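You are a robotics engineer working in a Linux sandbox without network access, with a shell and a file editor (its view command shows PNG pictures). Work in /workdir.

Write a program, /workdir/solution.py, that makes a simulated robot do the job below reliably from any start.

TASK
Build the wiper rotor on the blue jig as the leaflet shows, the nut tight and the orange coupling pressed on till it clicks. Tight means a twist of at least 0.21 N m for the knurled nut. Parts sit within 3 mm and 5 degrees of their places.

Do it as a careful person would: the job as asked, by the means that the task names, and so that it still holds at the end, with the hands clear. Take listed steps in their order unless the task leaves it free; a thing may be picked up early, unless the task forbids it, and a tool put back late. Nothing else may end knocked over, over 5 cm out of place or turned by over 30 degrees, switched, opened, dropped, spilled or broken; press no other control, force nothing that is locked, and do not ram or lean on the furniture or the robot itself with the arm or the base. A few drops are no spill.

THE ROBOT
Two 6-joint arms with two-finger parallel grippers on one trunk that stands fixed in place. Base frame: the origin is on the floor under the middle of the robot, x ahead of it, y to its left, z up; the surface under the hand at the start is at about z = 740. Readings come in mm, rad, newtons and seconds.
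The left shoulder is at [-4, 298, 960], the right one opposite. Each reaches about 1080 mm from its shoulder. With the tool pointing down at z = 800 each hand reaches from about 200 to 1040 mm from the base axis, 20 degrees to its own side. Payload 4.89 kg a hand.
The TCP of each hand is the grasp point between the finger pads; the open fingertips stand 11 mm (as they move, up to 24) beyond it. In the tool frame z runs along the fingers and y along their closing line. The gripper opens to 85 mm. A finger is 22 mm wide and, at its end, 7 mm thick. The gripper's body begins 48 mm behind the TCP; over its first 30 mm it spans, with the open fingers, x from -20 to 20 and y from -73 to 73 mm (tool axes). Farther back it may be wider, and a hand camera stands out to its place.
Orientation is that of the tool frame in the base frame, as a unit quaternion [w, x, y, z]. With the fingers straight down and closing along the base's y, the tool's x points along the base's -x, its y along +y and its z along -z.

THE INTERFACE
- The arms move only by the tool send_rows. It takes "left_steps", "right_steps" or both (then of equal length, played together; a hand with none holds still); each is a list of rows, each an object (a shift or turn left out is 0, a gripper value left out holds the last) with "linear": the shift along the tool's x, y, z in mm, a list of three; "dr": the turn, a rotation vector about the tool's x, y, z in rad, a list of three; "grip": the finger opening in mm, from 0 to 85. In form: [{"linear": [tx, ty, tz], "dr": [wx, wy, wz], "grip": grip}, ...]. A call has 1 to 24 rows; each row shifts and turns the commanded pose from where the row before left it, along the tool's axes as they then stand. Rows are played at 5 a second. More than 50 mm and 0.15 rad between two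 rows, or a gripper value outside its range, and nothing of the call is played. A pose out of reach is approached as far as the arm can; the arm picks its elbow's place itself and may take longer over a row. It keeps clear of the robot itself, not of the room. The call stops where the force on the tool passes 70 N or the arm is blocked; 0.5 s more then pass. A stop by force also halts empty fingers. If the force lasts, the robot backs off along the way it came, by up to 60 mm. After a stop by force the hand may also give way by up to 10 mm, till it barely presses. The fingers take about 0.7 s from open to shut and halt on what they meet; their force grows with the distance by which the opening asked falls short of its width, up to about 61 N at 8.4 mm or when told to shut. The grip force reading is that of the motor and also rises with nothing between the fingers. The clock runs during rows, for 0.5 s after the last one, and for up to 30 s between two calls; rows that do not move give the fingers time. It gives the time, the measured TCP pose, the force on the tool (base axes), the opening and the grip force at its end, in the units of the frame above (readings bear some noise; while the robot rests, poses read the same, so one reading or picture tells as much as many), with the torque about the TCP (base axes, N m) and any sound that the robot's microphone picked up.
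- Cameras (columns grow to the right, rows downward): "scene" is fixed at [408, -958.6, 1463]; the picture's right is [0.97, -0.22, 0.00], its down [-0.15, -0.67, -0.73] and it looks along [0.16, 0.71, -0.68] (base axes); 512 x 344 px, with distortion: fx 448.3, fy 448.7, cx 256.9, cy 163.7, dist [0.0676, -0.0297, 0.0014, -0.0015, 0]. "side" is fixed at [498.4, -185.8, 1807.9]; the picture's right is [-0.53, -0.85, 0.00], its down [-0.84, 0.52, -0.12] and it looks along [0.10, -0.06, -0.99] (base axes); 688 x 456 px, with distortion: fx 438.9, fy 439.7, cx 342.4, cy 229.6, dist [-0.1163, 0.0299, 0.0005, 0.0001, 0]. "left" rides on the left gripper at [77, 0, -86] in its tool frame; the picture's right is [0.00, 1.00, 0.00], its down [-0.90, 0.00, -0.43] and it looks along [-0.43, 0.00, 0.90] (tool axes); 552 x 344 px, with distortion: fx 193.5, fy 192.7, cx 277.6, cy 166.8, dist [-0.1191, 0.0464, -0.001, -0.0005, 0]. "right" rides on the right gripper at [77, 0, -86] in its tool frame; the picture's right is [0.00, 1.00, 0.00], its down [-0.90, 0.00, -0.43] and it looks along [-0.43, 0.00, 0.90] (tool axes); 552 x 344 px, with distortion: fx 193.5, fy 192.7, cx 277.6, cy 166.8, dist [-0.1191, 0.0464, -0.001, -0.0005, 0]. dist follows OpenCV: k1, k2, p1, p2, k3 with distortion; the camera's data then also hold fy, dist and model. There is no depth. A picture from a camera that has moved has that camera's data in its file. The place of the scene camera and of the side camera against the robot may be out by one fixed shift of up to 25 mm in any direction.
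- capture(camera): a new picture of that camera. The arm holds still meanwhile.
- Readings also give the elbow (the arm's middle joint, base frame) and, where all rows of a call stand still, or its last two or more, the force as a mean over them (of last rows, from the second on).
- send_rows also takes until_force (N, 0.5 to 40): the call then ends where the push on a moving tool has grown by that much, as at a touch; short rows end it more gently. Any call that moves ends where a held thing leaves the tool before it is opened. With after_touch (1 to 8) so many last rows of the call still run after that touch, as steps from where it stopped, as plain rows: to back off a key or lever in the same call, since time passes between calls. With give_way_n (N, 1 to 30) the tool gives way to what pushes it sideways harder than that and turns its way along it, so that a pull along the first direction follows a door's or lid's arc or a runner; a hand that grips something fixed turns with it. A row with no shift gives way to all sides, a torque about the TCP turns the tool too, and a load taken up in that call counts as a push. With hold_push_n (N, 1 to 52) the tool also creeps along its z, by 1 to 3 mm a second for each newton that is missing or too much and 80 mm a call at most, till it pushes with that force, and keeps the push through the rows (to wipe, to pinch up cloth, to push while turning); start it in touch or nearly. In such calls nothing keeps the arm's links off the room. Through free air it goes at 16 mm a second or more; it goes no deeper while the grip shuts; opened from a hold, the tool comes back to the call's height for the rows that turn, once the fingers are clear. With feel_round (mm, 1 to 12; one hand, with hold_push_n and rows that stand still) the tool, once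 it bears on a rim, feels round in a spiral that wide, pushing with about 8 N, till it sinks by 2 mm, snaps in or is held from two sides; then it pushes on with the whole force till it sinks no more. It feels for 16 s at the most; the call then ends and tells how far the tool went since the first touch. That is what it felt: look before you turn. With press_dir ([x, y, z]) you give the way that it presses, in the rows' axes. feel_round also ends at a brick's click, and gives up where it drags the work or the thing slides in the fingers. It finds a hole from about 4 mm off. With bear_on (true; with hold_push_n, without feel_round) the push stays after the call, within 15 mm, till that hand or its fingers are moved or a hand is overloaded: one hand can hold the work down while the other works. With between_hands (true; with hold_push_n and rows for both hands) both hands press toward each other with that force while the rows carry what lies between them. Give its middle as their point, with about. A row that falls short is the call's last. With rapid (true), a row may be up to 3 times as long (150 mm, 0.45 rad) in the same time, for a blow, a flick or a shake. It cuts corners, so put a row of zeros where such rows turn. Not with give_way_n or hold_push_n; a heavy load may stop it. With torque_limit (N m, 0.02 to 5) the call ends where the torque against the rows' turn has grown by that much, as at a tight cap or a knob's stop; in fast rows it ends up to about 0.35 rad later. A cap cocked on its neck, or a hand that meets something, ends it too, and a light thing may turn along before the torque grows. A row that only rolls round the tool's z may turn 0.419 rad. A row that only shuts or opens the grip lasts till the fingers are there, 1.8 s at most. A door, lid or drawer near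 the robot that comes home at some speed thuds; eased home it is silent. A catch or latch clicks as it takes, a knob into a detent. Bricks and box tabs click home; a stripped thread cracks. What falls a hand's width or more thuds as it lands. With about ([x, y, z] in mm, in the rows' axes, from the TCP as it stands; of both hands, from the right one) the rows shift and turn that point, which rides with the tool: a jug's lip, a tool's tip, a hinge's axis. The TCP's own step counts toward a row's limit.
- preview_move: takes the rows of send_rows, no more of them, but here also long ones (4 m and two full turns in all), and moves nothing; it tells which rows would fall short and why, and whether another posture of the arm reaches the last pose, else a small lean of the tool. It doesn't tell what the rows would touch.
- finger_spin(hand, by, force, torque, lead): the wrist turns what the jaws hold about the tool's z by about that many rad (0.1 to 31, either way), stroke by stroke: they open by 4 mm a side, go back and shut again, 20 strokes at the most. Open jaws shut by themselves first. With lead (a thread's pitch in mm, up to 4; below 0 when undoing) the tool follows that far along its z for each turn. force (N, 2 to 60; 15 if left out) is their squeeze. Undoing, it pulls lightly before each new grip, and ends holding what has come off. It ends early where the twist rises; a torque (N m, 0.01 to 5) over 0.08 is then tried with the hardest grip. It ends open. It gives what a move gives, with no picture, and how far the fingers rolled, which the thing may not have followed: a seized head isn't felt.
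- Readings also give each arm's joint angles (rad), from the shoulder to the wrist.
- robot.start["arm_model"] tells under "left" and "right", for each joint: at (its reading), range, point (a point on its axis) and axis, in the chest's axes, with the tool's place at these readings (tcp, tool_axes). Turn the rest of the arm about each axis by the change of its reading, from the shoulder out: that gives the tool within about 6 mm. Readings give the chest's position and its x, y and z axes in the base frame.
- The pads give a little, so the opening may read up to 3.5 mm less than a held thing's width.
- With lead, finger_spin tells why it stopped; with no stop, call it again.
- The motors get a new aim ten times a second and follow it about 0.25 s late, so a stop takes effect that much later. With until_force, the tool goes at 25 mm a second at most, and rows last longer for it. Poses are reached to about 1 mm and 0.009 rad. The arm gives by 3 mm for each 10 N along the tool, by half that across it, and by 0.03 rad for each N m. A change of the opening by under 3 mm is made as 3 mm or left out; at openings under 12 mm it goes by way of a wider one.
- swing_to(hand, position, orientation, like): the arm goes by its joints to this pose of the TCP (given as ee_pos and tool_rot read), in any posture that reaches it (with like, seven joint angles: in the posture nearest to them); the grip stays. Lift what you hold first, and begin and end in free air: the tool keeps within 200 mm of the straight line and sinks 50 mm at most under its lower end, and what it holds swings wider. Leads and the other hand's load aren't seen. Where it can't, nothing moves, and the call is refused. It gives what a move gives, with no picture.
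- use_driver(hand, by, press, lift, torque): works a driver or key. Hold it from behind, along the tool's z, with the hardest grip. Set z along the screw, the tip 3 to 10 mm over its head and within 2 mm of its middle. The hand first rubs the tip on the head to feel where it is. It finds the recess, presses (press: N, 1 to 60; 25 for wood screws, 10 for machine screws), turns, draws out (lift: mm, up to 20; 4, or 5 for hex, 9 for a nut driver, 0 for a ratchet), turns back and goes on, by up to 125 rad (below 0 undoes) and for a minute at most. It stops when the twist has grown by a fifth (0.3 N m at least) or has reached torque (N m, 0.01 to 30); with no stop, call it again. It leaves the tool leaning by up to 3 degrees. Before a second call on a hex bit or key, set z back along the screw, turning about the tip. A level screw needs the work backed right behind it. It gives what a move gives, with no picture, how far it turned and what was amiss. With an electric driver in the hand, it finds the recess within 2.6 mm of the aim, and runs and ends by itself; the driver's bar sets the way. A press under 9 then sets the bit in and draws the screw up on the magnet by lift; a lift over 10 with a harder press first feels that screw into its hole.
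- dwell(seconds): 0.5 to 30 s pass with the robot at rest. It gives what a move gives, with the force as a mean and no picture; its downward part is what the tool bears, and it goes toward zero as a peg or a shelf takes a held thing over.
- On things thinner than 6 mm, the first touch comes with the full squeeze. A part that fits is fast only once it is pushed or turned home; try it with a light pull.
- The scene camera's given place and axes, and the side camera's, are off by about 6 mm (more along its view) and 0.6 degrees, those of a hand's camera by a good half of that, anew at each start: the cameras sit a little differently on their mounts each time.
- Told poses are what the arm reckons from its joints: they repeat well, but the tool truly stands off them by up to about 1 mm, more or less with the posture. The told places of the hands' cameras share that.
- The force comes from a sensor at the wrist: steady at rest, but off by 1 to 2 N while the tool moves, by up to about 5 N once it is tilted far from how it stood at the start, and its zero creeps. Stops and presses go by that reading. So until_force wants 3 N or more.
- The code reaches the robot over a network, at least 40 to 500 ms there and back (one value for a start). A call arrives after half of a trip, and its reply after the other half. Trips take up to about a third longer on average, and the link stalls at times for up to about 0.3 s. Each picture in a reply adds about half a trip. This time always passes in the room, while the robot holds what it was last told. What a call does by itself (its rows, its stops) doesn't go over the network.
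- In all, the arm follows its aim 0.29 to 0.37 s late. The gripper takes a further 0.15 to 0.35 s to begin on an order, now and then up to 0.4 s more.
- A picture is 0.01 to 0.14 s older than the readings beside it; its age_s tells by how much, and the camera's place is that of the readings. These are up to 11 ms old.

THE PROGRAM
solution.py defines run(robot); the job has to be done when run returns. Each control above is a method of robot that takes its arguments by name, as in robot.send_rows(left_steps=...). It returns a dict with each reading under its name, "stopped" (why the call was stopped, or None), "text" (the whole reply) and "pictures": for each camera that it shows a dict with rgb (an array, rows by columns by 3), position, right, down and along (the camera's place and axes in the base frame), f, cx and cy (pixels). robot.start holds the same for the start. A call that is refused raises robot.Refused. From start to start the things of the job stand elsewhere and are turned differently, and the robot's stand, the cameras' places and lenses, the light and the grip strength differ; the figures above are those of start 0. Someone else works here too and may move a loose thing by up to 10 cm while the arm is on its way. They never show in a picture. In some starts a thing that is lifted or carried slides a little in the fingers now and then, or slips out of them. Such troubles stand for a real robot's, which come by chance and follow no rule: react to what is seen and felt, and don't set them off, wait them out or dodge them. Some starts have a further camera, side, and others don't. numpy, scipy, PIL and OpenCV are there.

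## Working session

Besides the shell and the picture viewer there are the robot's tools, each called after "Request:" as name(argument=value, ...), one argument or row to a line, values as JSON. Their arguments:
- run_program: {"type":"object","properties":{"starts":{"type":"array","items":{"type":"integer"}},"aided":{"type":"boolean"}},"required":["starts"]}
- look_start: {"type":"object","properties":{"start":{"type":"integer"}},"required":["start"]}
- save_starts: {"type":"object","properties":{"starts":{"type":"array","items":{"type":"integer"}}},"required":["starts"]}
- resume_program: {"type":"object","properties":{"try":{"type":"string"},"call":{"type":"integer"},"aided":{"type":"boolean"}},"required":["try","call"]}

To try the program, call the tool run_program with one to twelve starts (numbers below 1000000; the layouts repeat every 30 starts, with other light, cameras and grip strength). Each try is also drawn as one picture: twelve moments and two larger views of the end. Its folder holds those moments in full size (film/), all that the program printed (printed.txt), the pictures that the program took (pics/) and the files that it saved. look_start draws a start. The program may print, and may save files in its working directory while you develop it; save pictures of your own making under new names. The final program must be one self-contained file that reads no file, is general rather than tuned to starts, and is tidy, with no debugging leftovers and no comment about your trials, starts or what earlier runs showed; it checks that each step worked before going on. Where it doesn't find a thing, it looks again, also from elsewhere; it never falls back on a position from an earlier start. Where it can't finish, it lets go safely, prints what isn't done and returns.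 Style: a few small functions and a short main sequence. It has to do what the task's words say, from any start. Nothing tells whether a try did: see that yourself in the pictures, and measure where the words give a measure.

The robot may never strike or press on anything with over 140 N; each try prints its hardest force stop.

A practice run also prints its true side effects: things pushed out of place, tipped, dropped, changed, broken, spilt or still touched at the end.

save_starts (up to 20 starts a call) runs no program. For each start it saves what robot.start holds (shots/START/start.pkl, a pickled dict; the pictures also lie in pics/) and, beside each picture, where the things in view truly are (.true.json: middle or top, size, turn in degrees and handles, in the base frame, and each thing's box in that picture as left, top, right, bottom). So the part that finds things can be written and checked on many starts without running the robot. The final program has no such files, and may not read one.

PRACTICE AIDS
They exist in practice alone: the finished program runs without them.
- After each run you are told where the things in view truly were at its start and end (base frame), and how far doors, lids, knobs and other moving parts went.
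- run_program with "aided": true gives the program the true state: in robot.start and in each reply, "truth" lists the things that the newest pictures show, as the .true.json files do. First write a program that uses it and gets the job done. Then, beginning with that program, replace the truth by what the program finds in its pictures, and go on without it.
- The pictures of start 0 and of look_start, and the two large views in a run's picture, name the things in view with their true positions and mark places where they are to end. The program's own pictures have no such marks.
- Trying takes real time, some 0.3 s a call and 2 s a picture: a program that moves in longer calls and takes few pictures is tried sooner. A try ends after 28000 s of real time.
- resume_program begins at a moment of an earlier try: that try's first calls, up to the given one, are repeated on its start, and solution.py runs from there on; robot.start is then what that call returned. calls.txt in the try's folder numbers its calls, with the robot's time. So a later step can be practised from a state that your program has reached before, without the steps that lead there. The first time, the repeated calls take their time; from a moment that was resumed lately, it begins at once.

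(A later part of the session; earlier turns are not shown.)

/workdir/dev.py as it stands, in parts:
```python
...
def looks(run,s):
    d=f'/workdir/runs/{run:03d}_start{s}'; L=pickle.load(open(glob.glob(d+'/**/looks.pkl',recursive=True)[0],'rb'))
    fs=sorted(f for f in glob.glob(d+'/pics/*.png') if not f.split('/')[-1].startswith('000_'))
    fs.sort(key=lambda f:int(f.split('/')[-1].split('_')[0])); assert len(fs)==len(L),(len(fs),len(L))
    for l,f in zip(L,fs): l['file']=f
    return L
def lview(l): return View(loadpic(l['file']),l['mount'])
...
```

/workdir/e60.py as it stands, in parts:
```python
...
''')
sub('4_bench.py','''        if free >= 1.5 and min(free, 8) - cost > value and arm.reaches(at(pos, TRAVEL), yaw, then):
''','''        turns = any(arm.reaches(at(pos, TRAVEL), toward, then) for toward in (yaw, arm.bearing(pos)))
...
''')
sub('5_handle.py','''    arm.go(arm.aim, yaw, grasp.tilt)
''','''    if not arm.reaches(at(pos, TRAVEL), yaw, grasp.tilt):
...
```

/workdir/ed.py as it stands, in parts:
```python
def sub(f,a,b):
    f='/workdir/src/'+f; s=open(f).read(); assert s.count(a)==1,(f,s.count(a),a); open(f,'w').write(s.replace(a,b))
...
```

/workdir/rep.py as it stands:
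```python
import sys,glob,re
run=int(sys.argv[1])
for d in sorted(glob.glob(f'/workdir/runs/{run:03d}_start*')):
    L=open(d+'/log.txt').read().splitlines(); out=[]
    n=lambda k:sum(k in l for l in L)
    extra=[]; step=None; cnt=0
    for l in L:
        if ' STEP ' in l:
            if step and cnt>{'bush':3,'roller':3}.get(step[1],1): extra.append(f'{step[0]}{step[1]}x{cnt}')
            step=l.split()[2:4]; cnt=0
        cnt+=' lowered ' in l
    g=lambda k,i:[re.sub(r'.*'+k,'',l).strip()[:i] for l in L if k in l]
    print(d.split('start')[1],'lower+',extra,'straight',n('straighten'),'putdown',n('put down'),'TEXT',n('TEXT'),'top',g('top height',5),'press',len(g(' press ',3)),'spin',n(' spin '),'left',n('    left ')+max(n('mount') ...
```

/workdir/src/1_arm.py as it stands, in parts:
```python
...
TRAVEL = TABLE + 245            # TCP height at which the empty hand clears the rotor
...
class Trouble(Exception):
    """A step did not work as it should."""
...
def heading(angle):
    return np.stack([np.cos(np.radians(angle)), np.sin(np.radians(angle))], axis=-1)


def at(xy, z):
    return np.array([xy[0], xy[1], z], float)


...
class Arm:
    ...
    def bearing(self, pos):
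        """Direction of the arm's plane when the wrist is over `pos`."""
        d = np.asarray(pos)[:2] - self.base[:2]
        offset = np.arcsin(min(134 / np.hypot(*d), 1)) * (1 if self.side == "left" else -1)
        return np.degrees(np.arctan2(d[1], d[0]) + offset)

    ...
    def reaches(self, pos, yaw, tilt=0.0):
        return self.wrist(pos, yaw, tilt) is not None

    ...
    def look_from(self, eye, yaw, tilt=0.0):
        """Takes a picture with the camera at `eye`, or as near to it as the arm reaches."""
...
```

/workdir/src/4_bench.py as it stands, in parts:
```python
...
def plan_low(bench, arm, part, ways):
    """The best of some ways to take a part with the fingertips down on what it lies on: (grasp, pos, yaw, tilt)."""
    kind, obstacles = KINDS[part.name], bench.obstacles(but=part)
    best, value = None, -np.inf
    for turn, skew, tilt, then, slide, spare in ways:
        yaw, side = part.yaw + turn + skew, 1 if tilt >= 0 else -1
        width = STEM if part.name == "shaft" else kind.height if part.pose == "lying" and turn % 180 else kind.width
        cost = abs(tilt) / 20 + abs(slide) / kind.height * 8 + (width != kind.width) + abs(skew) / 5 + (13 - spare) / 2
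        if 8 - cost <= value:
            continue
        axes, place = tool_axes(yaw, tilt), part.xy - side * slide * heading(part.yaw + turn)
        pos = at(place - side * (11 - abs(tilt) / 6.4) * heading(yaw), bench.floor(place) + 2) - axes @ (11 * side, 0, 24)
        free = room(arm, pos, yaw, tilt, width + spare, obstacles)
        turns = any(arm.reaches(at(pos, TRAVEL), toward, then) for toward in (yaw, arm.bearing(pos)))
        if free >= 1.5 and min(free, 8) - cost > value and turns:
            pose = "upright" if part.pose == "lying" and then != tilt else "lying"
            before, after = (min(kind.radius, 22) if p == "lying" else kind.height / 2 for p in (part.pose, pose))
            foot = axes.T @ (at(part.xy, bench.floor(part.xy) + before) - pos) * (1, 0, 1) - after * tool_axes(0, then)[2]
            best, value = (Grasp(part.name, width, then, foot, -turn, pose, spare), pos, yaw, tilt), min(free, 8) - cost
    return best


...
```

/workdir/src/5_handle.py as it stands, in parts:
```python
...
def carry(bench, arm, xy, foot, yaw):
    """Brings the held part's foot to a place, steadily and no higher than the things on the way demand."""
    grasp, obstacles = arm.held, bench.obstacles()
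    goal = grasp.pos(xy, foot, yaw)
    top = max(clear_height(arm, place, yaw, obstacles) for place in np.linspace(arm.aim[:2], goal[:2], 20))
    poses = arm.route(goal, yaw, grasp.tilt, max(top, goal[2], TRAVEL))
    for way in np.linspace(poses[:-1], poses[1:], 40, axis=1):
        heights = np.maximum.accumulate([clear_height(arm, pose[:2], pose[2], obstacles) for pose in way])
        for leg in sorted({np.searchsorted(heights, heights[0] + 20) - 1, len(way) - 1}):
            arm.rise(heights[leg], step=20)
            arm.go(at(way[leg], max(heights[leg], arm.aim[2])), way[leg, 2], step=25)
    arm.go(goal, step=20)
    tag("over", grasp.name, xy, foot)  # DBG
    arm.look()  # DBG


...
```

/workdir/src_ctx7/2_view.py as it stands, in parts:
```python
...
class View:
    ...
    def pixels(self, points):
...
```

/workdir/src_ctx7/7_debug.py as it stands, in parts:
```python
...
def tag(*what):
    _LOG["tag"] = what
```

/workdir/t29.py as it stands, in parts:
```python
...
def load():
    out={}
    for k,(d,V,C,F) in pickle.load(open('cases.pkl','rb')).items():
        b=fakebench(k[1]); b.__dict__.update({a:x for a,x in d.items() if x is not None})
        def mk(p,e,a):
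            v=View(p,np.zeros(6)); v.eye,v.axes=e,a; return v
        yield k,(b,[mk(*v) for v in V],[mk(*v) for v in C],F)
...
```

```bash
cd /workdir; python3 rep.py 34; sed -n '/STEP 3/,$p' runs/034_start225/log.txt | sed 's/TEXT.*right_ee_pos/TEXT/; s/right_ft_force.*right_joint angles/J/; s/chest position.*//' | grep -v " found " | cut -c1-420 | head -60
```

```text
219 lower+ ['0shaftx2', '16spiderx2'] straight 0 putdown 1 TEXT 0 top ['0.5', '5.8', '-0.8'] press 2 spin 3 left 0
220 lower+ ['0shaftx2'] straight 0 putdown 1 TEXT 0 top ['0.5', '4.9', '-1.2'] press 2 spin 3 left 0
221 lower+ [] straight 0 putdown 0 TEXT 0 top ['0.9', '6.9', '-0.6'] press 3 spin 3 left 0
222 lower+ [] straight 0 putdown 0 TEXT 0 top ['0.5', '8.1', '-0.7'] press 2 spin 3 left 0
223 lower+ ['0shaftx5'] straight 0 putdown 4 TEXT 0 top ['1.3', '9.2', '0.0'] press 3 spin 3 left 0
224 lower+ [] straight 0 putdown 0 TEXT 0 top ['0.7', '7.6', '-0.6'] press 2 spin 3 left 0
225 lower+ [] straight 0 putdown 11 TEXT 33 top [] press 0 spin 0 left 0
226 lower+ ['0shaftx3', '10rollerx4'] straight 0 putdown 3 TEXT 0 top ['1.2', '9.1', '-0.3'] press 3 spin 3 left 0
227 lower+ [] straight 0 putdown 0 TEXT 0 top ['0.4', '5.1', '-1.1'] press 2 spin 3 left 0
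228 lower+ ['0shaftx2', '16spiderx2'] straight 0 putdown 1 TEXT 0 top ['0.9', '9.2', '-0.6'] press 3 spin 3 left 0
229 lower+ [] straight 0 putdown 0 TEXT 0 top ['0.7', '7.3', '-0.9'] press 2 spin 3 left 0
#144 STEP 3 rod 2 220.9
#150 gripped [815.1, -245.2, 859.8] [0.08, 0.45, -0.2] 8.0 25.3 [0.1, 0.0, 1.0]
#150 present rod 22.5 11.25
#158 lowered [651.27, -241.98, 753.8] aim [650.65, -242.06] 752.0
#160     right [652.0, -244.5, 872.2] F [0.4, 0.0, -0.3] w 8.0 [] stopped in row 2 (right hand): TOUCH
#162     right [650.1, -239.1, 872.1] F [1.4, 0.4, 0.1] w 8.0 [] stopped in row 2 (right hand): TOUCH
#163 captive [True, True]
#175 in place rod rod [ 650.3 -241.3] yaw 0.0 sc 0.67 [-0.39, 0.78] 11.42
#180 pinch 8.0
#183 tips [10.44, -2.79] 0.57 [-4.83, 9.44] 0.68 [-0.39, 0.78] 0.67
#183 STEP 4 bush 0 279.4
#187 hover bush [695.22, -399.44] [0.9, 0.41] 0.86 yaw 30.0 tilt 0
#190 gripped [695.1, -399.2, 767.1] [-0.12, 0.24, 0.6] 18.0 17.5 [-0.5, 0.0, 3.1]
#190 present bush 22.5 10.25
#198     width changed 18.0 17.2
#198     right [733.9, -203.7, 913.7] F [0.3, 0.1, 0.1] w 17.2 [] stopped in row 9 (right hand): TOUCH
#199     right [733.5, -203.3, 909.2] F [0.4, 0.1, 0.4] w 17.2 [] stopped in row 4 (right hand): TOUCH
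#199 lowered [733.6, -203.28, 882.7] aim [733.18, -203.43] 871.0
#202     right [734.8, -202.7, 907.0] F [0.2, -0.4, 2.5] w 17.2 [] stopped in row 5 (right hand): TOUCH
#203     right [735.0, -202.6, 907.0] F [0.1, -0.2, 2.5] w 17.2 [] stopped in row 3 (right hand): TOUCH
#203 lowered [735.15, -202.52, 880.5] aim [735.03, -202.67] 871.0
#206     right [731.7, -204.6, 909.4] F [-0.1, -0.3, 0.9] w 17.2 [] stopped in row 4 (right hand): TOUCH
#207     right [731.1, -203.7, 908.9] F [0.0, 0.0, 1.3] w 17.2 [] stopped in row 3 (right hand): TOUCH
#207 lowered [731.25, -203.62, 882.4] aim [731.33, -204.2] 871.0
#210     right [732.6, -201.9, 908.7] F [0.2, -0.2, 1.9] w 17.2 [] stopped in row 4 (right hand): TOUCH
#211     right [733.1, -201.7, 908.3] F [0.2, -0.1, 1.0] w 17.2 [] stopped in row 3 (right hand): TOUCH
#211 lowered [733.25, -201.62, 881.8] aim [732.41, -201.58] 871.0
#214     right [734.4, -206.0, 908.9] F [-0.2, 0.5, 1.2] w 17.2 [] stopped in row 4 (right hand): TOUCH
#215     right [734.0, -205.5, 908.7] F [-0.3, 0.5, 2.1] w 17.2 [] stopped in row 3 (right hand): TOUCH
#215 lowered [734.15, -205.42, 882.2] aim [733.95, -205.28] 871.0
#218     right [736.0, -201.9, 906.7] F [-0.2, -0.6, 2.0] w 17.2 [] stopped in row 4 (right hand): TOUCH
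#219     right [736.0, -201.9, 906.7] F [-0.1, -0.4, 1.6] w 17.2 [] stopped in row 3 (right hand): TOUCH
#219 lowered [736.15, -201.82, 880.2] aim [736.41, -202.09] 871.0
#222 lowered [729.65, -205.32, 870.9] aim [729.95, -204.77] 871.0
#223 lowered [723.25, -200.92, 855.7] aim [722.74, -200.64] 856.0
#224 lowered [722.75, -200.62, 819.4] aim [722.74, -200.64] 818.5
#236 in place bush [-0.57, -0.94] -0.12 0.12
#244 in place bush [1.61, -1.14] -0.12 0.13
#244 tips [-11.25, -3.02] 0.57 [-4.41, 10.08] 0.69 [1.4, 0.39] 0.68
#254 in place bush [-1.4, -1.19] -0.12 0.11
#262 in place bush [-0.53, -1.76] -0.12 0.21
#262 tips [-11.45, -1.81] 0.58 [-4.02, 9.04] 0.7 [1.42, 0.61] 0.68
#277 stem [451.3, 52.47] 0.15
#277 stem [675.55, -198.32] 0.54
#284 examined [766.56, -315.38] 985.0 coupling/L [ 767.  -315.7] yaw -4.5 sc 0.39 coupling [ 766.2 -316.1] yaw 0.0 sc 0.74 coupling [ 766.3 -316.1] yaw 0.0 sc 0.74
#299 stem [451.86, 52.36] 0.16
#299 stem [675.43, -199.87] 0.66
#307 examined [766.93, -315.94] 985.0 coupling/L [ 766.5 -316.1] yaw -0.2 sc 0.39 coupling [ 766.5 -315.7] yaw 0.0 sc 0.75 coupling [ 766.5 -315.7] yaw 0.0 sc 0.74
#307 hints bush/L [ 685.7 -237.5] yaw 110.0 sc 0.55
#314 examined [685.74, -237.54] 985.0 bush/L [ 685.1 -234.5] yaw 17.3 sc 0.77 bush [ 683.6 -235.5] yaw 0.0 sc 0.29 bush [ 683.7 -235.5] yaw 0.0 sc 0.28
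#314 pick low bush/L [ 685.1 -234.5] yaw 17.3 sc 0.77 [695.44, -252.62, 776.75] 127.32 45 45 12
#319 gripped [695.4, -252.6, 775.2] [-0.04, 0.02, -1.55] 17.6 24.3 [0.6, -0.4, 8.6]
#321 put down bush lying [804.74, -380.54] 7.5 11.58
#325     right [784.4, -383.3, 765.6] F [-0.7, -0.1, 0.8] w 17.6 [] stopped in row 12 (right hand): TOUCH
#325 lowered [804.85, -380.46, 740.37] aim [804.74, -380.54] 736.0
#341 examined [804.74, -380.54] 915.0 bush/L [ 802.7 -382.7] yaw -8.0 sc 0.50 bush [ 805.5 -381.6] yaw 0.0 sc 0.12 bush [ 805.5 -381.6] yaw 0.0 sc 0.11
#341 pick low bush/L [ 802.7 -382.7] yaw -8.0 sc 0.50 [802.71, -382.7, 766.0] -8.04 0 0 17.8
#346 gripped [803.4, -382.6, 764.4] [0.69, 0.1, -1.6] 18.0 17.3 [-0.2, -0.4, 5.3]
#348 put down bush lying [804.74, -380.54] 37.5 16.41
#352     right [805.4, -380.6, 764.4] F [0.2, -0.4, 2.3] w 18.0 [] stopped in row 12 (right hand): TOUCH
```

```bash
cd /workdir && grep -B7 -A3 "did not close" runs/034_start223/log.txt | cut -c1-200; echo; sed -n '/STEP 17/,/STEP 18/p' runs/034_start227/log.txt | cut -c1-200
```

```text
#36 stem [633.98, 73.7] 0.24
#36 stem [415.08, -91.4] 0.69
#36 found rod [ 815.7 -199.2] yaw 0.0 sc 0.63 rod [ 815.7 -154.2] yaw 0.0 sc 0.62 rod [ 815.7 -244.2] yaw 0.0 sc 0.63 spider [634.   73.7] yaw 10.6 sc 0.65 shaft [415.1 -91.4] yaw 93.2 sc 0.58 disc [8
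#49 examined [662.23, -293.34] 850.0 coupling/L [ 662.5 -291.9] yaw 258.9 sc 0.39 coupling [ 662.2 -291.7] yaw 0.0 sc 0.41 coupling [ 662.2 -291.8] yaw 0.0 sc 0.42
#49 STEP 0 shaft None 75.2
#53 hover disc [866.38, 93.28] [0.78, -1.87] 0.36 yaw 30.0 tilt 18
#56 gripped [861.9, 90.4, 770.4] [0.34, -0.1, -0.12] 21.6 0.1 [-0.1, 1.6, 0.2]
#57 LOST the fingers did not close on the disc
#68 tips
#83 stem [634.03, 74.12] 0.18
#83 stem [414.76, -90.92] 0.67

#573 STEP 17 disc None 810.0
#577 hover disc [700.53, 32.13] [0.18, -0.98] 0.6 yaw 22.5 tilt 0
#580 gripped [700.4, 32.0, 768.1] [-0.13, -0.13, 0.1] 27.5 37.4 [-0.7, -1.2, 2.6]
#580 present disc 7.5 12.0
#588     right [624.5, -199.9, 921.9] F [-0.6, -0.9, 2.6] w 27.5 [] stopped in row 14 (right hand): TOUCH
#588 lowered [624.63, -200.12, 893.9] aim [623.85, -199.88] 892.0
#600 in place disc [0.6, 0.77] 0.1 0.39
#608 in place disc [0.96, 1.11] 0.1 0.39
#618 in place disc [0.38, 0.3] 0.1 0.43
#618 STEP 18 nut None 864.8
```

View /workdir/runs/034_start225/film.png

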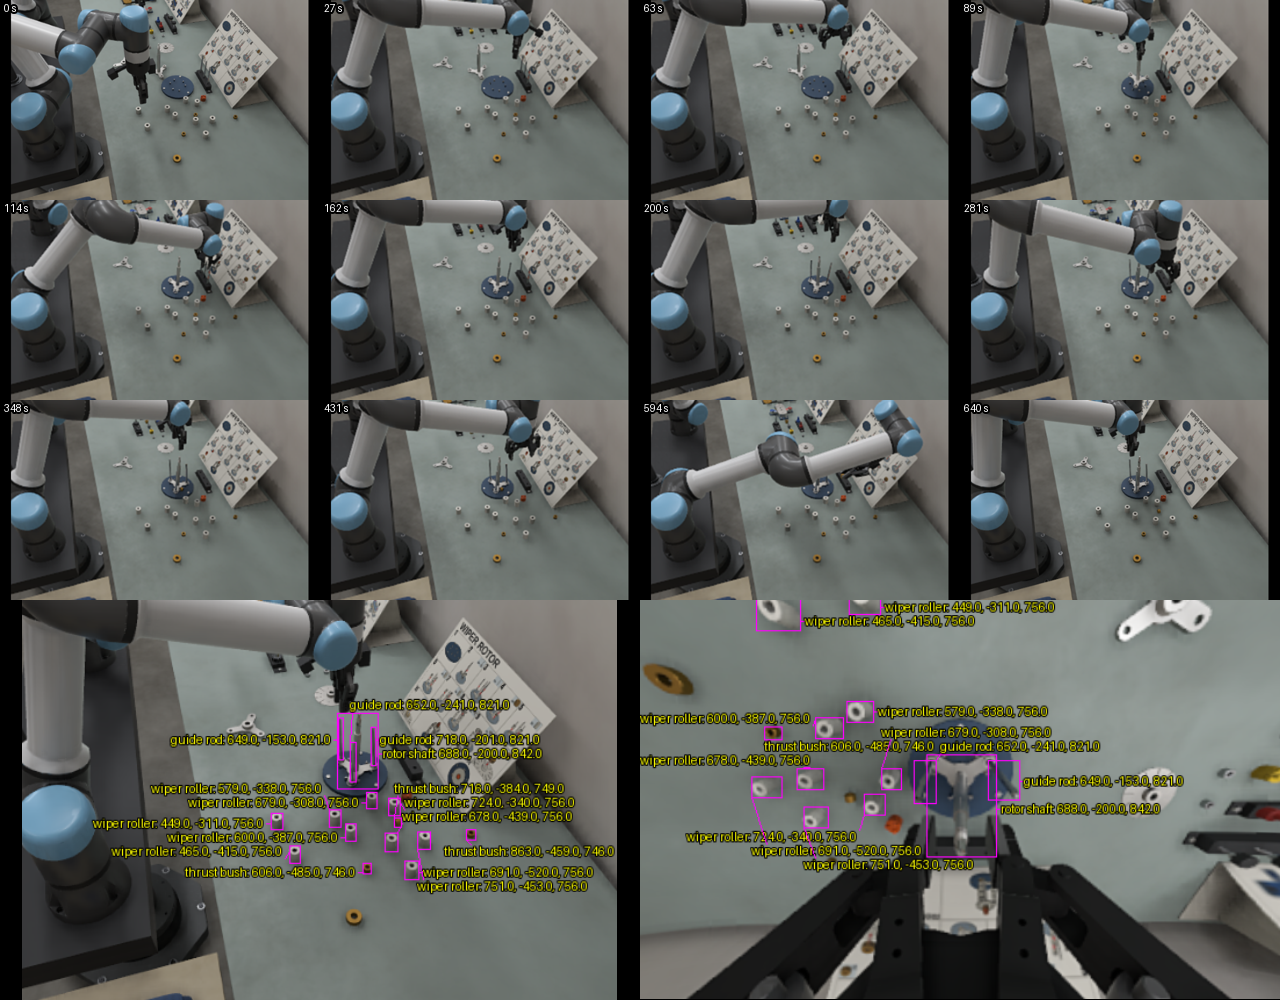

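```bash
cd /workdir && sed -n '/#352/,$p' runs/034_start225/log.txt | sed 's/TEXT.*right_ee_pos/TEXT/; s/right_ft_force.*right_joint angles/J/; s/chest position.*//' | grep -v " found " | cut -c1-460 | head -14; echo; grep " found " runs/034_start223/log.txt | sed 's/rod [^a-z]*yaw[^a-z]*sc [0-9.]* //g; s/roller.*//' ; grep -h "in place disc" runs/03[34]*/log.txt | awk '{print $NF}' | sort -n | tr '\n' ' '; echo;  grep -h "in place spider" runs/03[34]*/log.txt | awk '{print $NF}' | sort -n | tr '\n' ' '; echo; grep -h "in place bush" runs/03[34]*/log.txt | awk '{print $NF}' | sort -n | tr '\n' ' '; echo;  grep -h "in place roller" runs/03[34]*/log.txt | awk '{print $NF}' | sort -n | head -20| tr '\n' ' '; echo; grep -h "in place shaft" runs/03[34]*/log.txt | awk '{print $NF}' | sort -n | tr '\n' ' '; echo; grep -h "in place nut\|in place coupl" runs/03[34]*/log.txt | sed 's/\[[^]]*\]//g' | awk '{printf "%s %s/%s, ", substr($4,1,1),$6,$8}'; echo; grep -H "STEP [456] \|tips" runs/03[34]*/log.txt | grep -B1 "STEP 4" | grep tips | cut -c6-17,26-
```

```text
#352     right [805.4, -380.6, 764.4] F [0.2, -0.4, 2.3] w 18.0 [] stopped in row 12 (right hand): TOUCH
#352 lowered [805.4, -380.6, 740.0] aim [804.74, -380.54] 736.0
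#368 examined [804.74, -380.54] 915.0 bush/L [ 800.4 -376.8] yaw 29.5 sc 0.48 bush [ 802.8 -374.9] yaw 0.0 sc 0.10 bush [ 801.1 -381.2] yaw 0.0 sc 0.11
#368 pick low bush/L [ 800.4 -376.8] yaw 29.5 sc 0.48 [787.38, -384.17, 765.44] 209.52 -52 38 17.8
#374 gripped [787.1, -385.2, 763.6] [-0.28, -1.03, -1.84] 17.6 17.8 [-0.4, -0.4, 3.0]
#379     TEXT: [720.3, -386.6, 985.2] | right_tool_rot: [-0.436, 0.06, 0.897, 0.031] | J: [-0.15, 1.236, 0.0, 0.04, 0.372, 1.581, -0.01] | right_elbow: [457.9, -473.0, 1100.1] | right hand out of reach, approached as far as the arm can: row 5 (row 5: joint 3 at its end (1 is at the shoulder); short by 26.0 mm and 0.0 rad) | right joints allow a turn about the tool's z of: [2.967, -2.967] | 
#380     TEXT: [720.4, -386.7, 985.0] | right_tool_rot: [-0.436, 0.06, 0.897, 0.031] | J: [-0.15, 1.236, 0.0, 0.04, 0.372, 1.581, -0.01] | right_elbow: [457.9, -473.0, 1100.1] | right hand out of reach, approached as far as the arm can: row 1 (row 1: joint 3 at its end (1 is at the shoulder); short by 33.0 mm and 0.0 rad) | right joints allow a turn about the tool's z of: [2.967, -2.967] | 
#381     TEXT: [721.1, -387.1, 984.2] | right_tool_rot: [-0.435, 0.06, 0.898, 0.031] | J: [-0.15, 1.243, 0.0, 0.028, 0.368, 1.581, -0.01] | right_elbow: [459.1, -472.9, 1096.9] | right hand out of reach, approached as far as the arm can: row 1 (row 1: joint 3 at its end (1 is at the shoulder); short by 33.0 mm and 0.0 rad) | right joints allow a turn about the tool's z of: [2.967, -2.967] | 
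#381 LOST the hand did not get to its place
#381 put down bush upright [804.74, -380.54] 7.5 10.91
#382     TEXT: [721.2, -387.0, 984.2] | right_tool_rot: [-0.435, 0.06, 0.898, 0.031] | J: [-0.15, 1.243, 0.0, 0.028, 0.368, 1.581, -0.01] | right_elbow: [459.1, -472.9, 1096.9] | right hand out of reach, approached as far as the arm can: row 1 (row 1: joint 3 at its end (1 is at the shoulder); short by 23.0 mm and 0.087 rad) | right joints allow a turn about the tool's z of: [2.967, -2.967] | 
#383     TEXT: [721.7, -386.7, 983.6] | right_tool_rot: [-0.433, 0.057, 0.899, 0.029] | J: [-0.148, 1.246, 0.0, 0.019, 0.368, 1.585, -0.014] | right_elbow: [460.1, -472.0, 1095.0] | right hand out of reach, approached as far as the arm can: row 1 (row 1: joint 3 at its end (1 is at the shoulder); short by 23.0 mm and 0.087 rad) | right joints allow a turn about the tool's z of: [2.967, -2.967] | 
#384     TEXT: [722.2, -386.4, 983.4] | right_tool_rot: [-0.432, 0.053, 0.9, 0.027] | J: [-0.145, 1.246, 0.0, 0.019, 0.37, 1.59, -0.019] | right_elbow: [460.1, -472.0, 1095.0] | right hand out of reach, approached as far as the arm can: row 1 (row 1: joint 3 at its end (1 is at the shoulder); short by 23.0 mm and 0.087 rad) | right joints allow a turn about the tool's z of: [2.967, -2.967] | 
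#384 LOST the hand did not get to its place

#36 found spider [634.   73.7] yaw 10.6 sc 0.65 shaft [415.1 -91.4] yaw 93.2 sc 0.58 disc [865.6  95.2] yaw 0.0 sc 0.64 
#83 found spider [634.   74.1] yaw 10.5 sc 0.59 shaft [414.8 -90.9] yaw 93.3 sc 0.58 disc [826.6 143.2] yaw 0.0 sc 0.56 
0.39 0.39 0.43 0.47 0.49 0.5 0.51 0.51 0.51 0.51 0.51 0.52 0.52 0.56 0.57 0.58 0.59 0.59 0.6 0.61 0.62 
0.29 0.32 0.56 0.61 0.63 0.64 0.68 0.71 0.72 0.72 0.72 0.72 0.72 0.73 0.74 0.74 0.74 0.74 0.76 0.76 0.79 
0.11 0.12 0.13 0.19 0.21 0.22 0.43 0.44 0.44 0.46 0.47 0.48 0.48 0.48 0.48 0.48 0.49 0.49 0.49 0.49 0.5 0.5 0.5 0.5 0.51 0.52 0.52 0.52 0.53 0.54 0.54 0.54 0.54 0.55 0.55 0.55 0.56 0.56 0.56 0.56 0.57 0.57 0.57 0.57 0.57 0.58 0.58 0.58 0.58 0.59 0.6 0.61 0.61 0.61 0.61 0.62 0.62 0.62 0.63 0.63 0.64 0.65 0.67 0.67 0.68 
0.14 0.15 0.17 0.17 0.22 0.23 0.36 0.41 0.43 0.43 0.44 0.44 0.44 0.44 0.44 0.44 0.45 0.45 0.45 0.45 
0.24 0.24 0.31 0.32 0.33 0.36 0.37 0.37 0.38 0.39 0.4 0.4 0.41 0.42 0.42 0.42 0.43 0.44 0.45 0.47 0.47 0.48 0.52 0.52 
n 0.22/0.65, c 0.66/0.27, n 0.2/0.62, c 0.69/0.19, n 0.23/0.63, c 0.61/0.2, n 0.19/0.56, c 0.71/0.22, n 0.22/0.57, c 0.59/0.27, n 0.22/0.56, c 0.68/0.21, n 0.22/0.58, c 0.58/0.21, n 0.24/0.55, c 0.63/0.23, n 0.21/0.5, c 0.64/0.22, n 0.22/0.73, c 0.66/0.21, n 0.24/0.6, c 0.64/0.23, n 0.23/0.57, c 0.67/0.21, n 0.24/0.64, c 0.66/0.25, n 0.18/0.51, c 0.64/0.23, n 0.25/0.67, c 0.64/0.26, n 0.14/0.08, n 0.11/0.11, n 0.22/0.51, c 0.65/0.27, n 0.19/0.55, c 0.55/0.22, n 0.22/0.65, c 0.65/0.17, n 0.22/0.57, c 0.66/0.21, 
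033_start210:#232 tips [-13.26, -6.84] 0.6 [7.65, -6.23] 0.68 [9.46, -2.04] 0.66
033_start211:#235 tips [12.06, -6.64] 0.61 [-8.43, -6.64] 0.67 [9.66, -3.43] 0.66
033_start212:#219 tips [0.81, 1.81] 0.57 [-8.43, 4.02] 0.66 [0.81, 1.2] 0.64
033_start213:#394 tips [-11.05, -5.42] 0.6 [-11.45, 5.22] 0.68 [1.4, -3.01] 0.64
033_start214:#183 tips [-10.05, 0.0] 0.6 [12.26, -3.63] 0.68 [0.2, -0.2] 0.64
033_start215:#189 tips [5.64, -8.65] 0.57 [6.23, -9.85] 0.68 [-4.22, -9.04] 0.61
033_start216:#325 tips [-1.0, 10.44] 0.6 [-10.25, -4.22] 0.67 [-7.65, -5.03] 0.57
033_start217:#183 tips [-0.39, 1.2] 0.62 [-10.05, -0.2] 0.71 [11.25, -2.4] 0.67
033_start218:#189 tips [-11.25, -4.22] 0.66 [1.4, 0.2] 0.67 [10.86, 0.0] 0.69
033_start219:#205 tips [11.86, -2.01] 0.62 [1.2, 0.59] 0.7 [0.2, 1.2] 0.67
034_start219:#205 tips [13.26, -5.22] 0.63 [11.86, 2.21] 0.72 [-6.64, -9.44] 0.68
034_start220:#205 tips [0.42, 0.61] 0.6 [-10.64, 4.83] 0.7 [1.2, -0.81] 0.65
034_start221:#189 tips [0.2, 0.0] 0.57 [0.42, 1.2] 0.68 [10.47, -0.81] 0.64
034_start222:#183 tips [4.63, -12.06] 0.63 [8.46, -6.03] 0.72 [2.21, 7.84] 0.68
034_start223:#296 tips [0.2, 0.42] 0.61 [0.78, 0.39] 0.65 [10.25, 1.59] 0.62
034_start224:#189 tips [13.65, -3.6] 0.62 [3.63, 12.06] 0.71 [-0.59, -0.17] 0.67
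034_start225:#183 tips [10.44, -2.79] 0.57 [-4.83, 9.44] 0.68 [-0.39, 0.78] 0.67
034_start226:#218 tips [1.2, 2.4] 0.62 [-9.04, 1.81] 0.69 [0.81, 0.81] 0.67
034_start227:#197 tips [-12.45, -3.41] 0.54 [-7.62, 5.44] 0.65 [-0.39, 1.0] 0.62
034_start228:#204 tips [8.85, -7.23] 0.62 [-12.45, 0.39] 0.68 [4.02, 7.62] 0.67
034_start229:#183 tips [0.81, 11.25] 0.65 [12.87, -2.21] 0.69 [-10.05, 0.0] 0.63
```

```bash
cd /workdir; grep -h "in place disc" runs/02[4-9]*/log.txt | awk '{print $NF}' | sort -n | tr '\n' ' '; echo; grep -H "in place shaft" runs/03[34]*/log.txt | awk '$NF<0.36' | cut -c1-100; for f in runs/02[0-3]*/log.txt runs/03[34]*/log.txt; do awk -v f=$f '/STEP/{s=$4;n=0} /lowered/{n++; if ((s=="bush"||s=="roller") && $NF==871.0) {z=$5; sub(/\]/,"",z); if (z>873.5) print f,s,n,$0}}' $f; done | cut -c6-17,26-140
```

```text
0.24 0.24 0.24 0.25 0.25 0.26 0.26 0.27 0.27 0.27 0.27 0.27 0.27 0.27 0.27 0.28 0.28 0.28 0.28 0.28 0.28 0.28 0.29 0.29 0.29 0.29 0.3 0.3 0.3 0.3 0.31 0.31 0.32 0.32 0.32 0.32 0.34 0.34 0.45 0.49 0.55 
runs/033_start213/log.txt:#218 in place shaft [-0.35, -0.6] -1.45 0.24
runs/033_start213/log.txt:#226 in place shaft [-1.43, 0.4] -0.61 0.24
runs/034_start221/log.txt:#74 in place shaft [-0.82, 0.36] 0.32 0.33
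runs/034_start227/log.txt:#74 in place shaft [-1.47, -1.07] -0.14 0.31
runs/034_start227/log.txt:#82 in place shaft [-1.41, 1.02] 0.69 0.32
023_start104 bush 1 #189 lowered [621.78, -252.37, 887.3] aim [621.09, -252.01] 871.0
023_start104 bush 1 #221 lowered [563.48, -205.89, 873.8] aim [563.03, -205.96] 871.0
023_start104 bush 1 #250 lowered [557.17, -289.76, 888.1] aim [557.16, -290.1] 871.0
023_start104 bush 2 #253 lowered [556.77, -292.16, 888.1] aim [556.9, -292.08] 871.0
023_start104 bush 3 #256 lowered [557.36, -288.75, 888.2] aim [557.42, -288.11] 871.0
023_start104 bush 4 #259 lowered [559.03, -290.11, 888.0] aim [559.14, -290.36] 871.0
023_start104 bush 5 #262 lowered [555.66, -289.75, 888.1] aim [555.18, -289.84] 871.0
023_start104 bush 6 #265 lowered [556.45, -293.98, 887.8] aim [556.7, -293.57] 871.0
023_start104 bush 7 #268 lowered [557.63, -286.31, 887.1] aim [557.62, -286.63] 871.0
023_start104 bush 8 #271 lowered [559.46, -292.65, 887.7] aim [559.29, -292.87] 871.0
023_start104 bush 9 #274 lowered [554.96, -288.05, 887.0] aim [555.03, -287.32] 871.0
023_start104 bush 10 #277 lowered [560.03, -287.81, 885.8] aim [559.94, -287.97] 871.0
023_start104 bush 11 #280 lowered [554.34, -292.71, 888.0] aim [554.38, -292.23] 871.0
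023_start111 bush 1 #248 lowered [664.9, -238.83, 874.1] aim [664.44, -238.97] 871.0
033_start215 bush 1 #204 lowered [679.75, -209.79, 887.9] aim [678.9, -209.76] 871.0
034_start224 bush 1 #204 lowered [637.64, -253.57, 873.8] aim [636.64, -253.78] 871.0
034_start225 bush 1 #199 lowered [733.6, -203.28, 882.7] aim [733.18, -203.43] 871.0
034_start225 bush 2 #203 lowered [735.15, -202.52, 880.5] aim [735.03, -202.67] 871.0
034_start225 bush 3 #207 lowered [731.25, -203.62, 882.4] aim [731.33, -204.2] 871.0
034_start225 bush 4 #211 lowered [733.25, -201.62, 881.8] aim [732.41, -201.58] 871.0
034_start225 bush 5 #215 lowered [734.15, -205.42, 882.2] aim [733.95, -205.28] 871.0
034_start225 bush 6 #219 lowered [736.15, -201.82, 880.2] aim [736.41, -202.09] 871.0
```

```bash
cd /workdir && grep "tips" runs/034_start225/log.txt | head -5; grep "tips" runs/033_start215/log.txt | head -6;  sed -n '/STEP 4/,/STEP 5/p' runs/033_start215/log.txt | cut -c1-130; cat > t54.py <<'E'
from t42 import *
rows=[]
for run,s in ((34,225),(33,215),(33,210)):
    L=looks(run,s); O=[l for l in L if l['tag'] and l['tag'][0]=='over' and l['tag'][1]=='bush' and l['tag'][3]>900][:1]
    I=[l for l in L if l['tag'] and l['tag'][0]=='inspect' and l['tag'][1]=='rod' and l['tag'][2]==2][:4]
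    o=O[0]; xy=o['tag'][2]; row=[]
    for l in [o]+I:
        v=lview(l); u,w=v.pixels(at(xy,888)); h=32
        im=np.pad(v.picture['rgb'],((100,100),(100,100),(0,0)))[int(w)+100-h:int(w)+100+h,int(u)+100-h:int(u)+100+h]
        im=cv2.resize(im,None,fx=4,fy=4,interpolation=cv2.INTER_CUBIC)
        cv2.circle(im,(int((u-int(u)+h+.5)*4),int((w-int(w)+h+.5)*4)),2,(255,0,0),-1); row.append(im)
    rows.append(np.hstack(row))
cv2.imwrite('v/a.png',np.vstack(rows)[...,::-1])
E
python3 t54.py
```

```text
#68 tips
#105 tips [10.05, -1.2] 0.63
#144 tips [9.66, -2.01] 0.57 [0.81, 0.2] 0.67
#183 tips [10.44, -2.79] 0.57 [-4.83, 9.44] 0.68 [-0.39, 0.78] 0.67
#244 tips [-11.25, -3.02] 0.57 [-4.41, 10.08] 0.69 [1.4, 0.39] 0.68
#74 tips
#111 tips [4.41, -7.43] 0.57
#150 tips [7.03, -8.04] 0.59 [7.45, -8.85] 0.69
#189 tips [5.64, -8.65] 0.57 [6.23, -9.85] 0.68 [-4.22, -9.04] 0.61
#221 tips [1.2, 1.2] 0.6 [6.23, -10.66] 0.67 [-5.22, -10.64] 0.62
#250 tips [0.42, 0.81] 0.59 [-0.2, -2.21] 0.68 [-5.02, -10.66] 0.65
#189 STEP 4 bush 0 369.4
#193 hover bush [680.69, -360.72] [0.65, 0.34] 0.92 yaw -7.5 tilt 0
#196 gripped [681.4, -361.0, 766.9] [0.71, -0.28, 0.4] 17.6 33.3 [-1.0, 0.6, 1.1]
#196 present bush 22.5 10.19
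#204     right [679.7, -209.8, 914.4] F [-0.4, 0.4, 0.4] w 17.6 [] stopped in row 8 (right hand): TOUCH
#204 lowered [679.75, -209.79, 887.9] aim [678.9, -209.76] 871.0
#207 lowered [680.35, -209.49, 871.5] aim [680.75, -208.99] 871.0
#208 lowered [673.4, -200.7, 856.2] aim [673.26, -201.11] 856.0
#209 lowered [673.55, -200.69, 818.2] aim [673.26, -201.11] 818.5
#221 in place bush [0.76, -1.21] -0.01 0.54
#221 tips [1.2, 1.2] 0.6 [6.23, -10.66] 0.67 [-5.22, -10.64] 0.62
#221 STEP 5 bush 1 429.9
```

View /workdir/v/a.png

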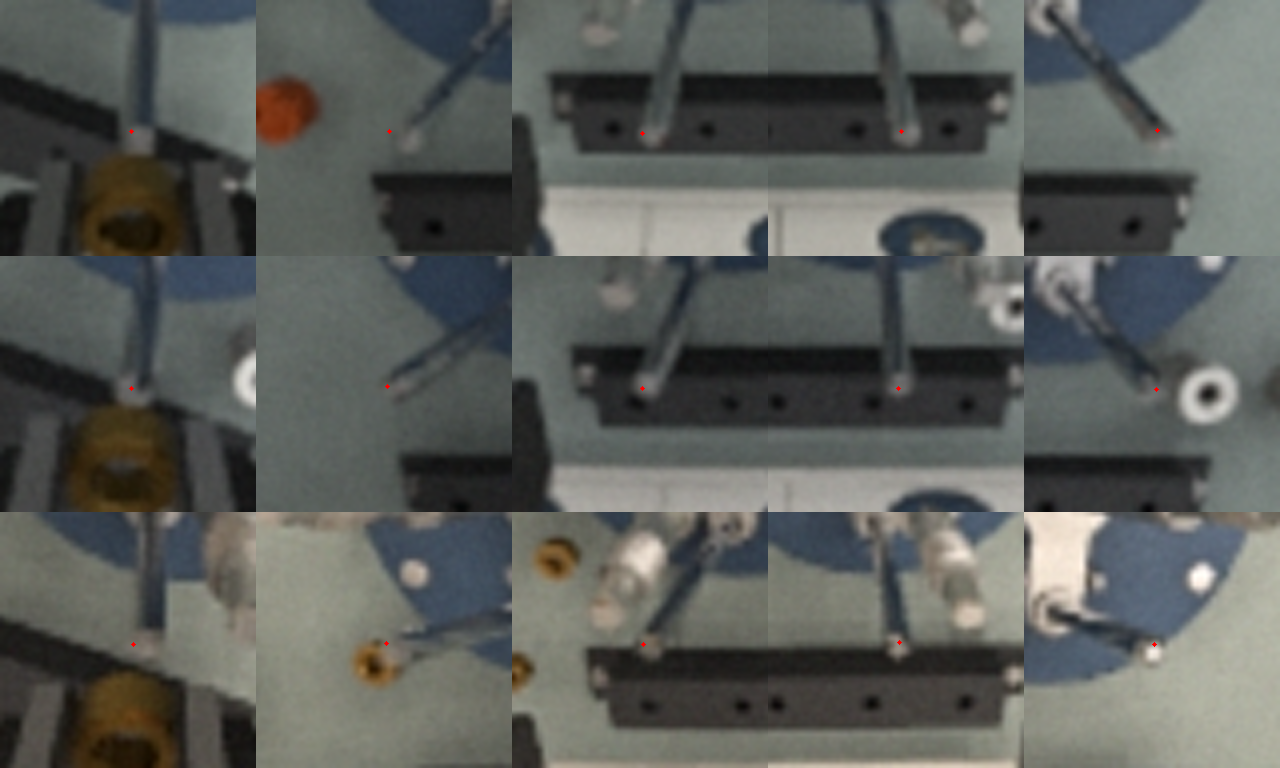

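```bash
cd /workdir && python3 - <<'E'
from ed import *
sub('4_bench.py','''        turns = any(arm.reaches(at(pos, TRAVEL), toward, then) for toward in (yaw, arm.bearing(pos)))
''','''        top = at(pos, TRAVEL)
        turns = arm.reaches(top, yaw, then) or all(arm.reaches(top, arm.bearing(pos), t) for t in (tilt, then))
''')
sub('5_handle.py','''way[leg, 2], step=25)''','''*way[leg, 2:], step=25)''')
E
grep -n "def route" -A8 src/1_arm.py; cat > src/9_rods.py <<'E'


_fit_next = fit_next


def fit_next(bench):
    if bench.done >= 4:
        arm = bench.arm
        for k in range(3):
            for yaw in (0, 60):
                tag("close", k)
                arm.look_from(at(bench.tips[k] - 45 * heading(yaw), TRAVEL + 76), yaw)
        raise Trouble("practice ends here")
    _fit_next(bench)


def make_room(bench):
    pass
E
./build.sh src/9_rods.py; python3 -c "
import json;d=json.load(open('shots/0/pics/000_right.true.json'));print([t for t in (d if isinstance(d,list) else d.get('things',d)) if 'rod' in str(t)][:1])"
```

```text
125:    def route(self, pos, yaw, tilt, height):
126-        """Poses as (x, y, yaw, tilt) from here to there; where the straight way is out of reach, by a nearer place."""
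127-        here, there = (*self.aim[:2], self.yaw, self.tilt), (*pos[:2], self.unwound(pos, yaw), tilt)
128-        if all(self.reaches(at(pose, height), *pose[2:]) for pose in np.linspace(here, there, 12)[1:-1]):
129-            return [here, there]
130-        outward = (self.aim[:2] + pos[:2]) / 2 - self.base[:2]
131-        inner = self.base[:2] + 480 * outward / np.linalg.norm(outward)
132-        return [here, (*inner, *here[2:]), (*inner, *there[2:]), there]
133-
[{'name': 'guide rod', 'centre': [865.0, -205.0, 811.0], 'size': [8.0, 8.0, 134.0], 'yaw': -90.0, 'tilt': 0, 'foot_top_z': [744.0, 878.0]}]
```

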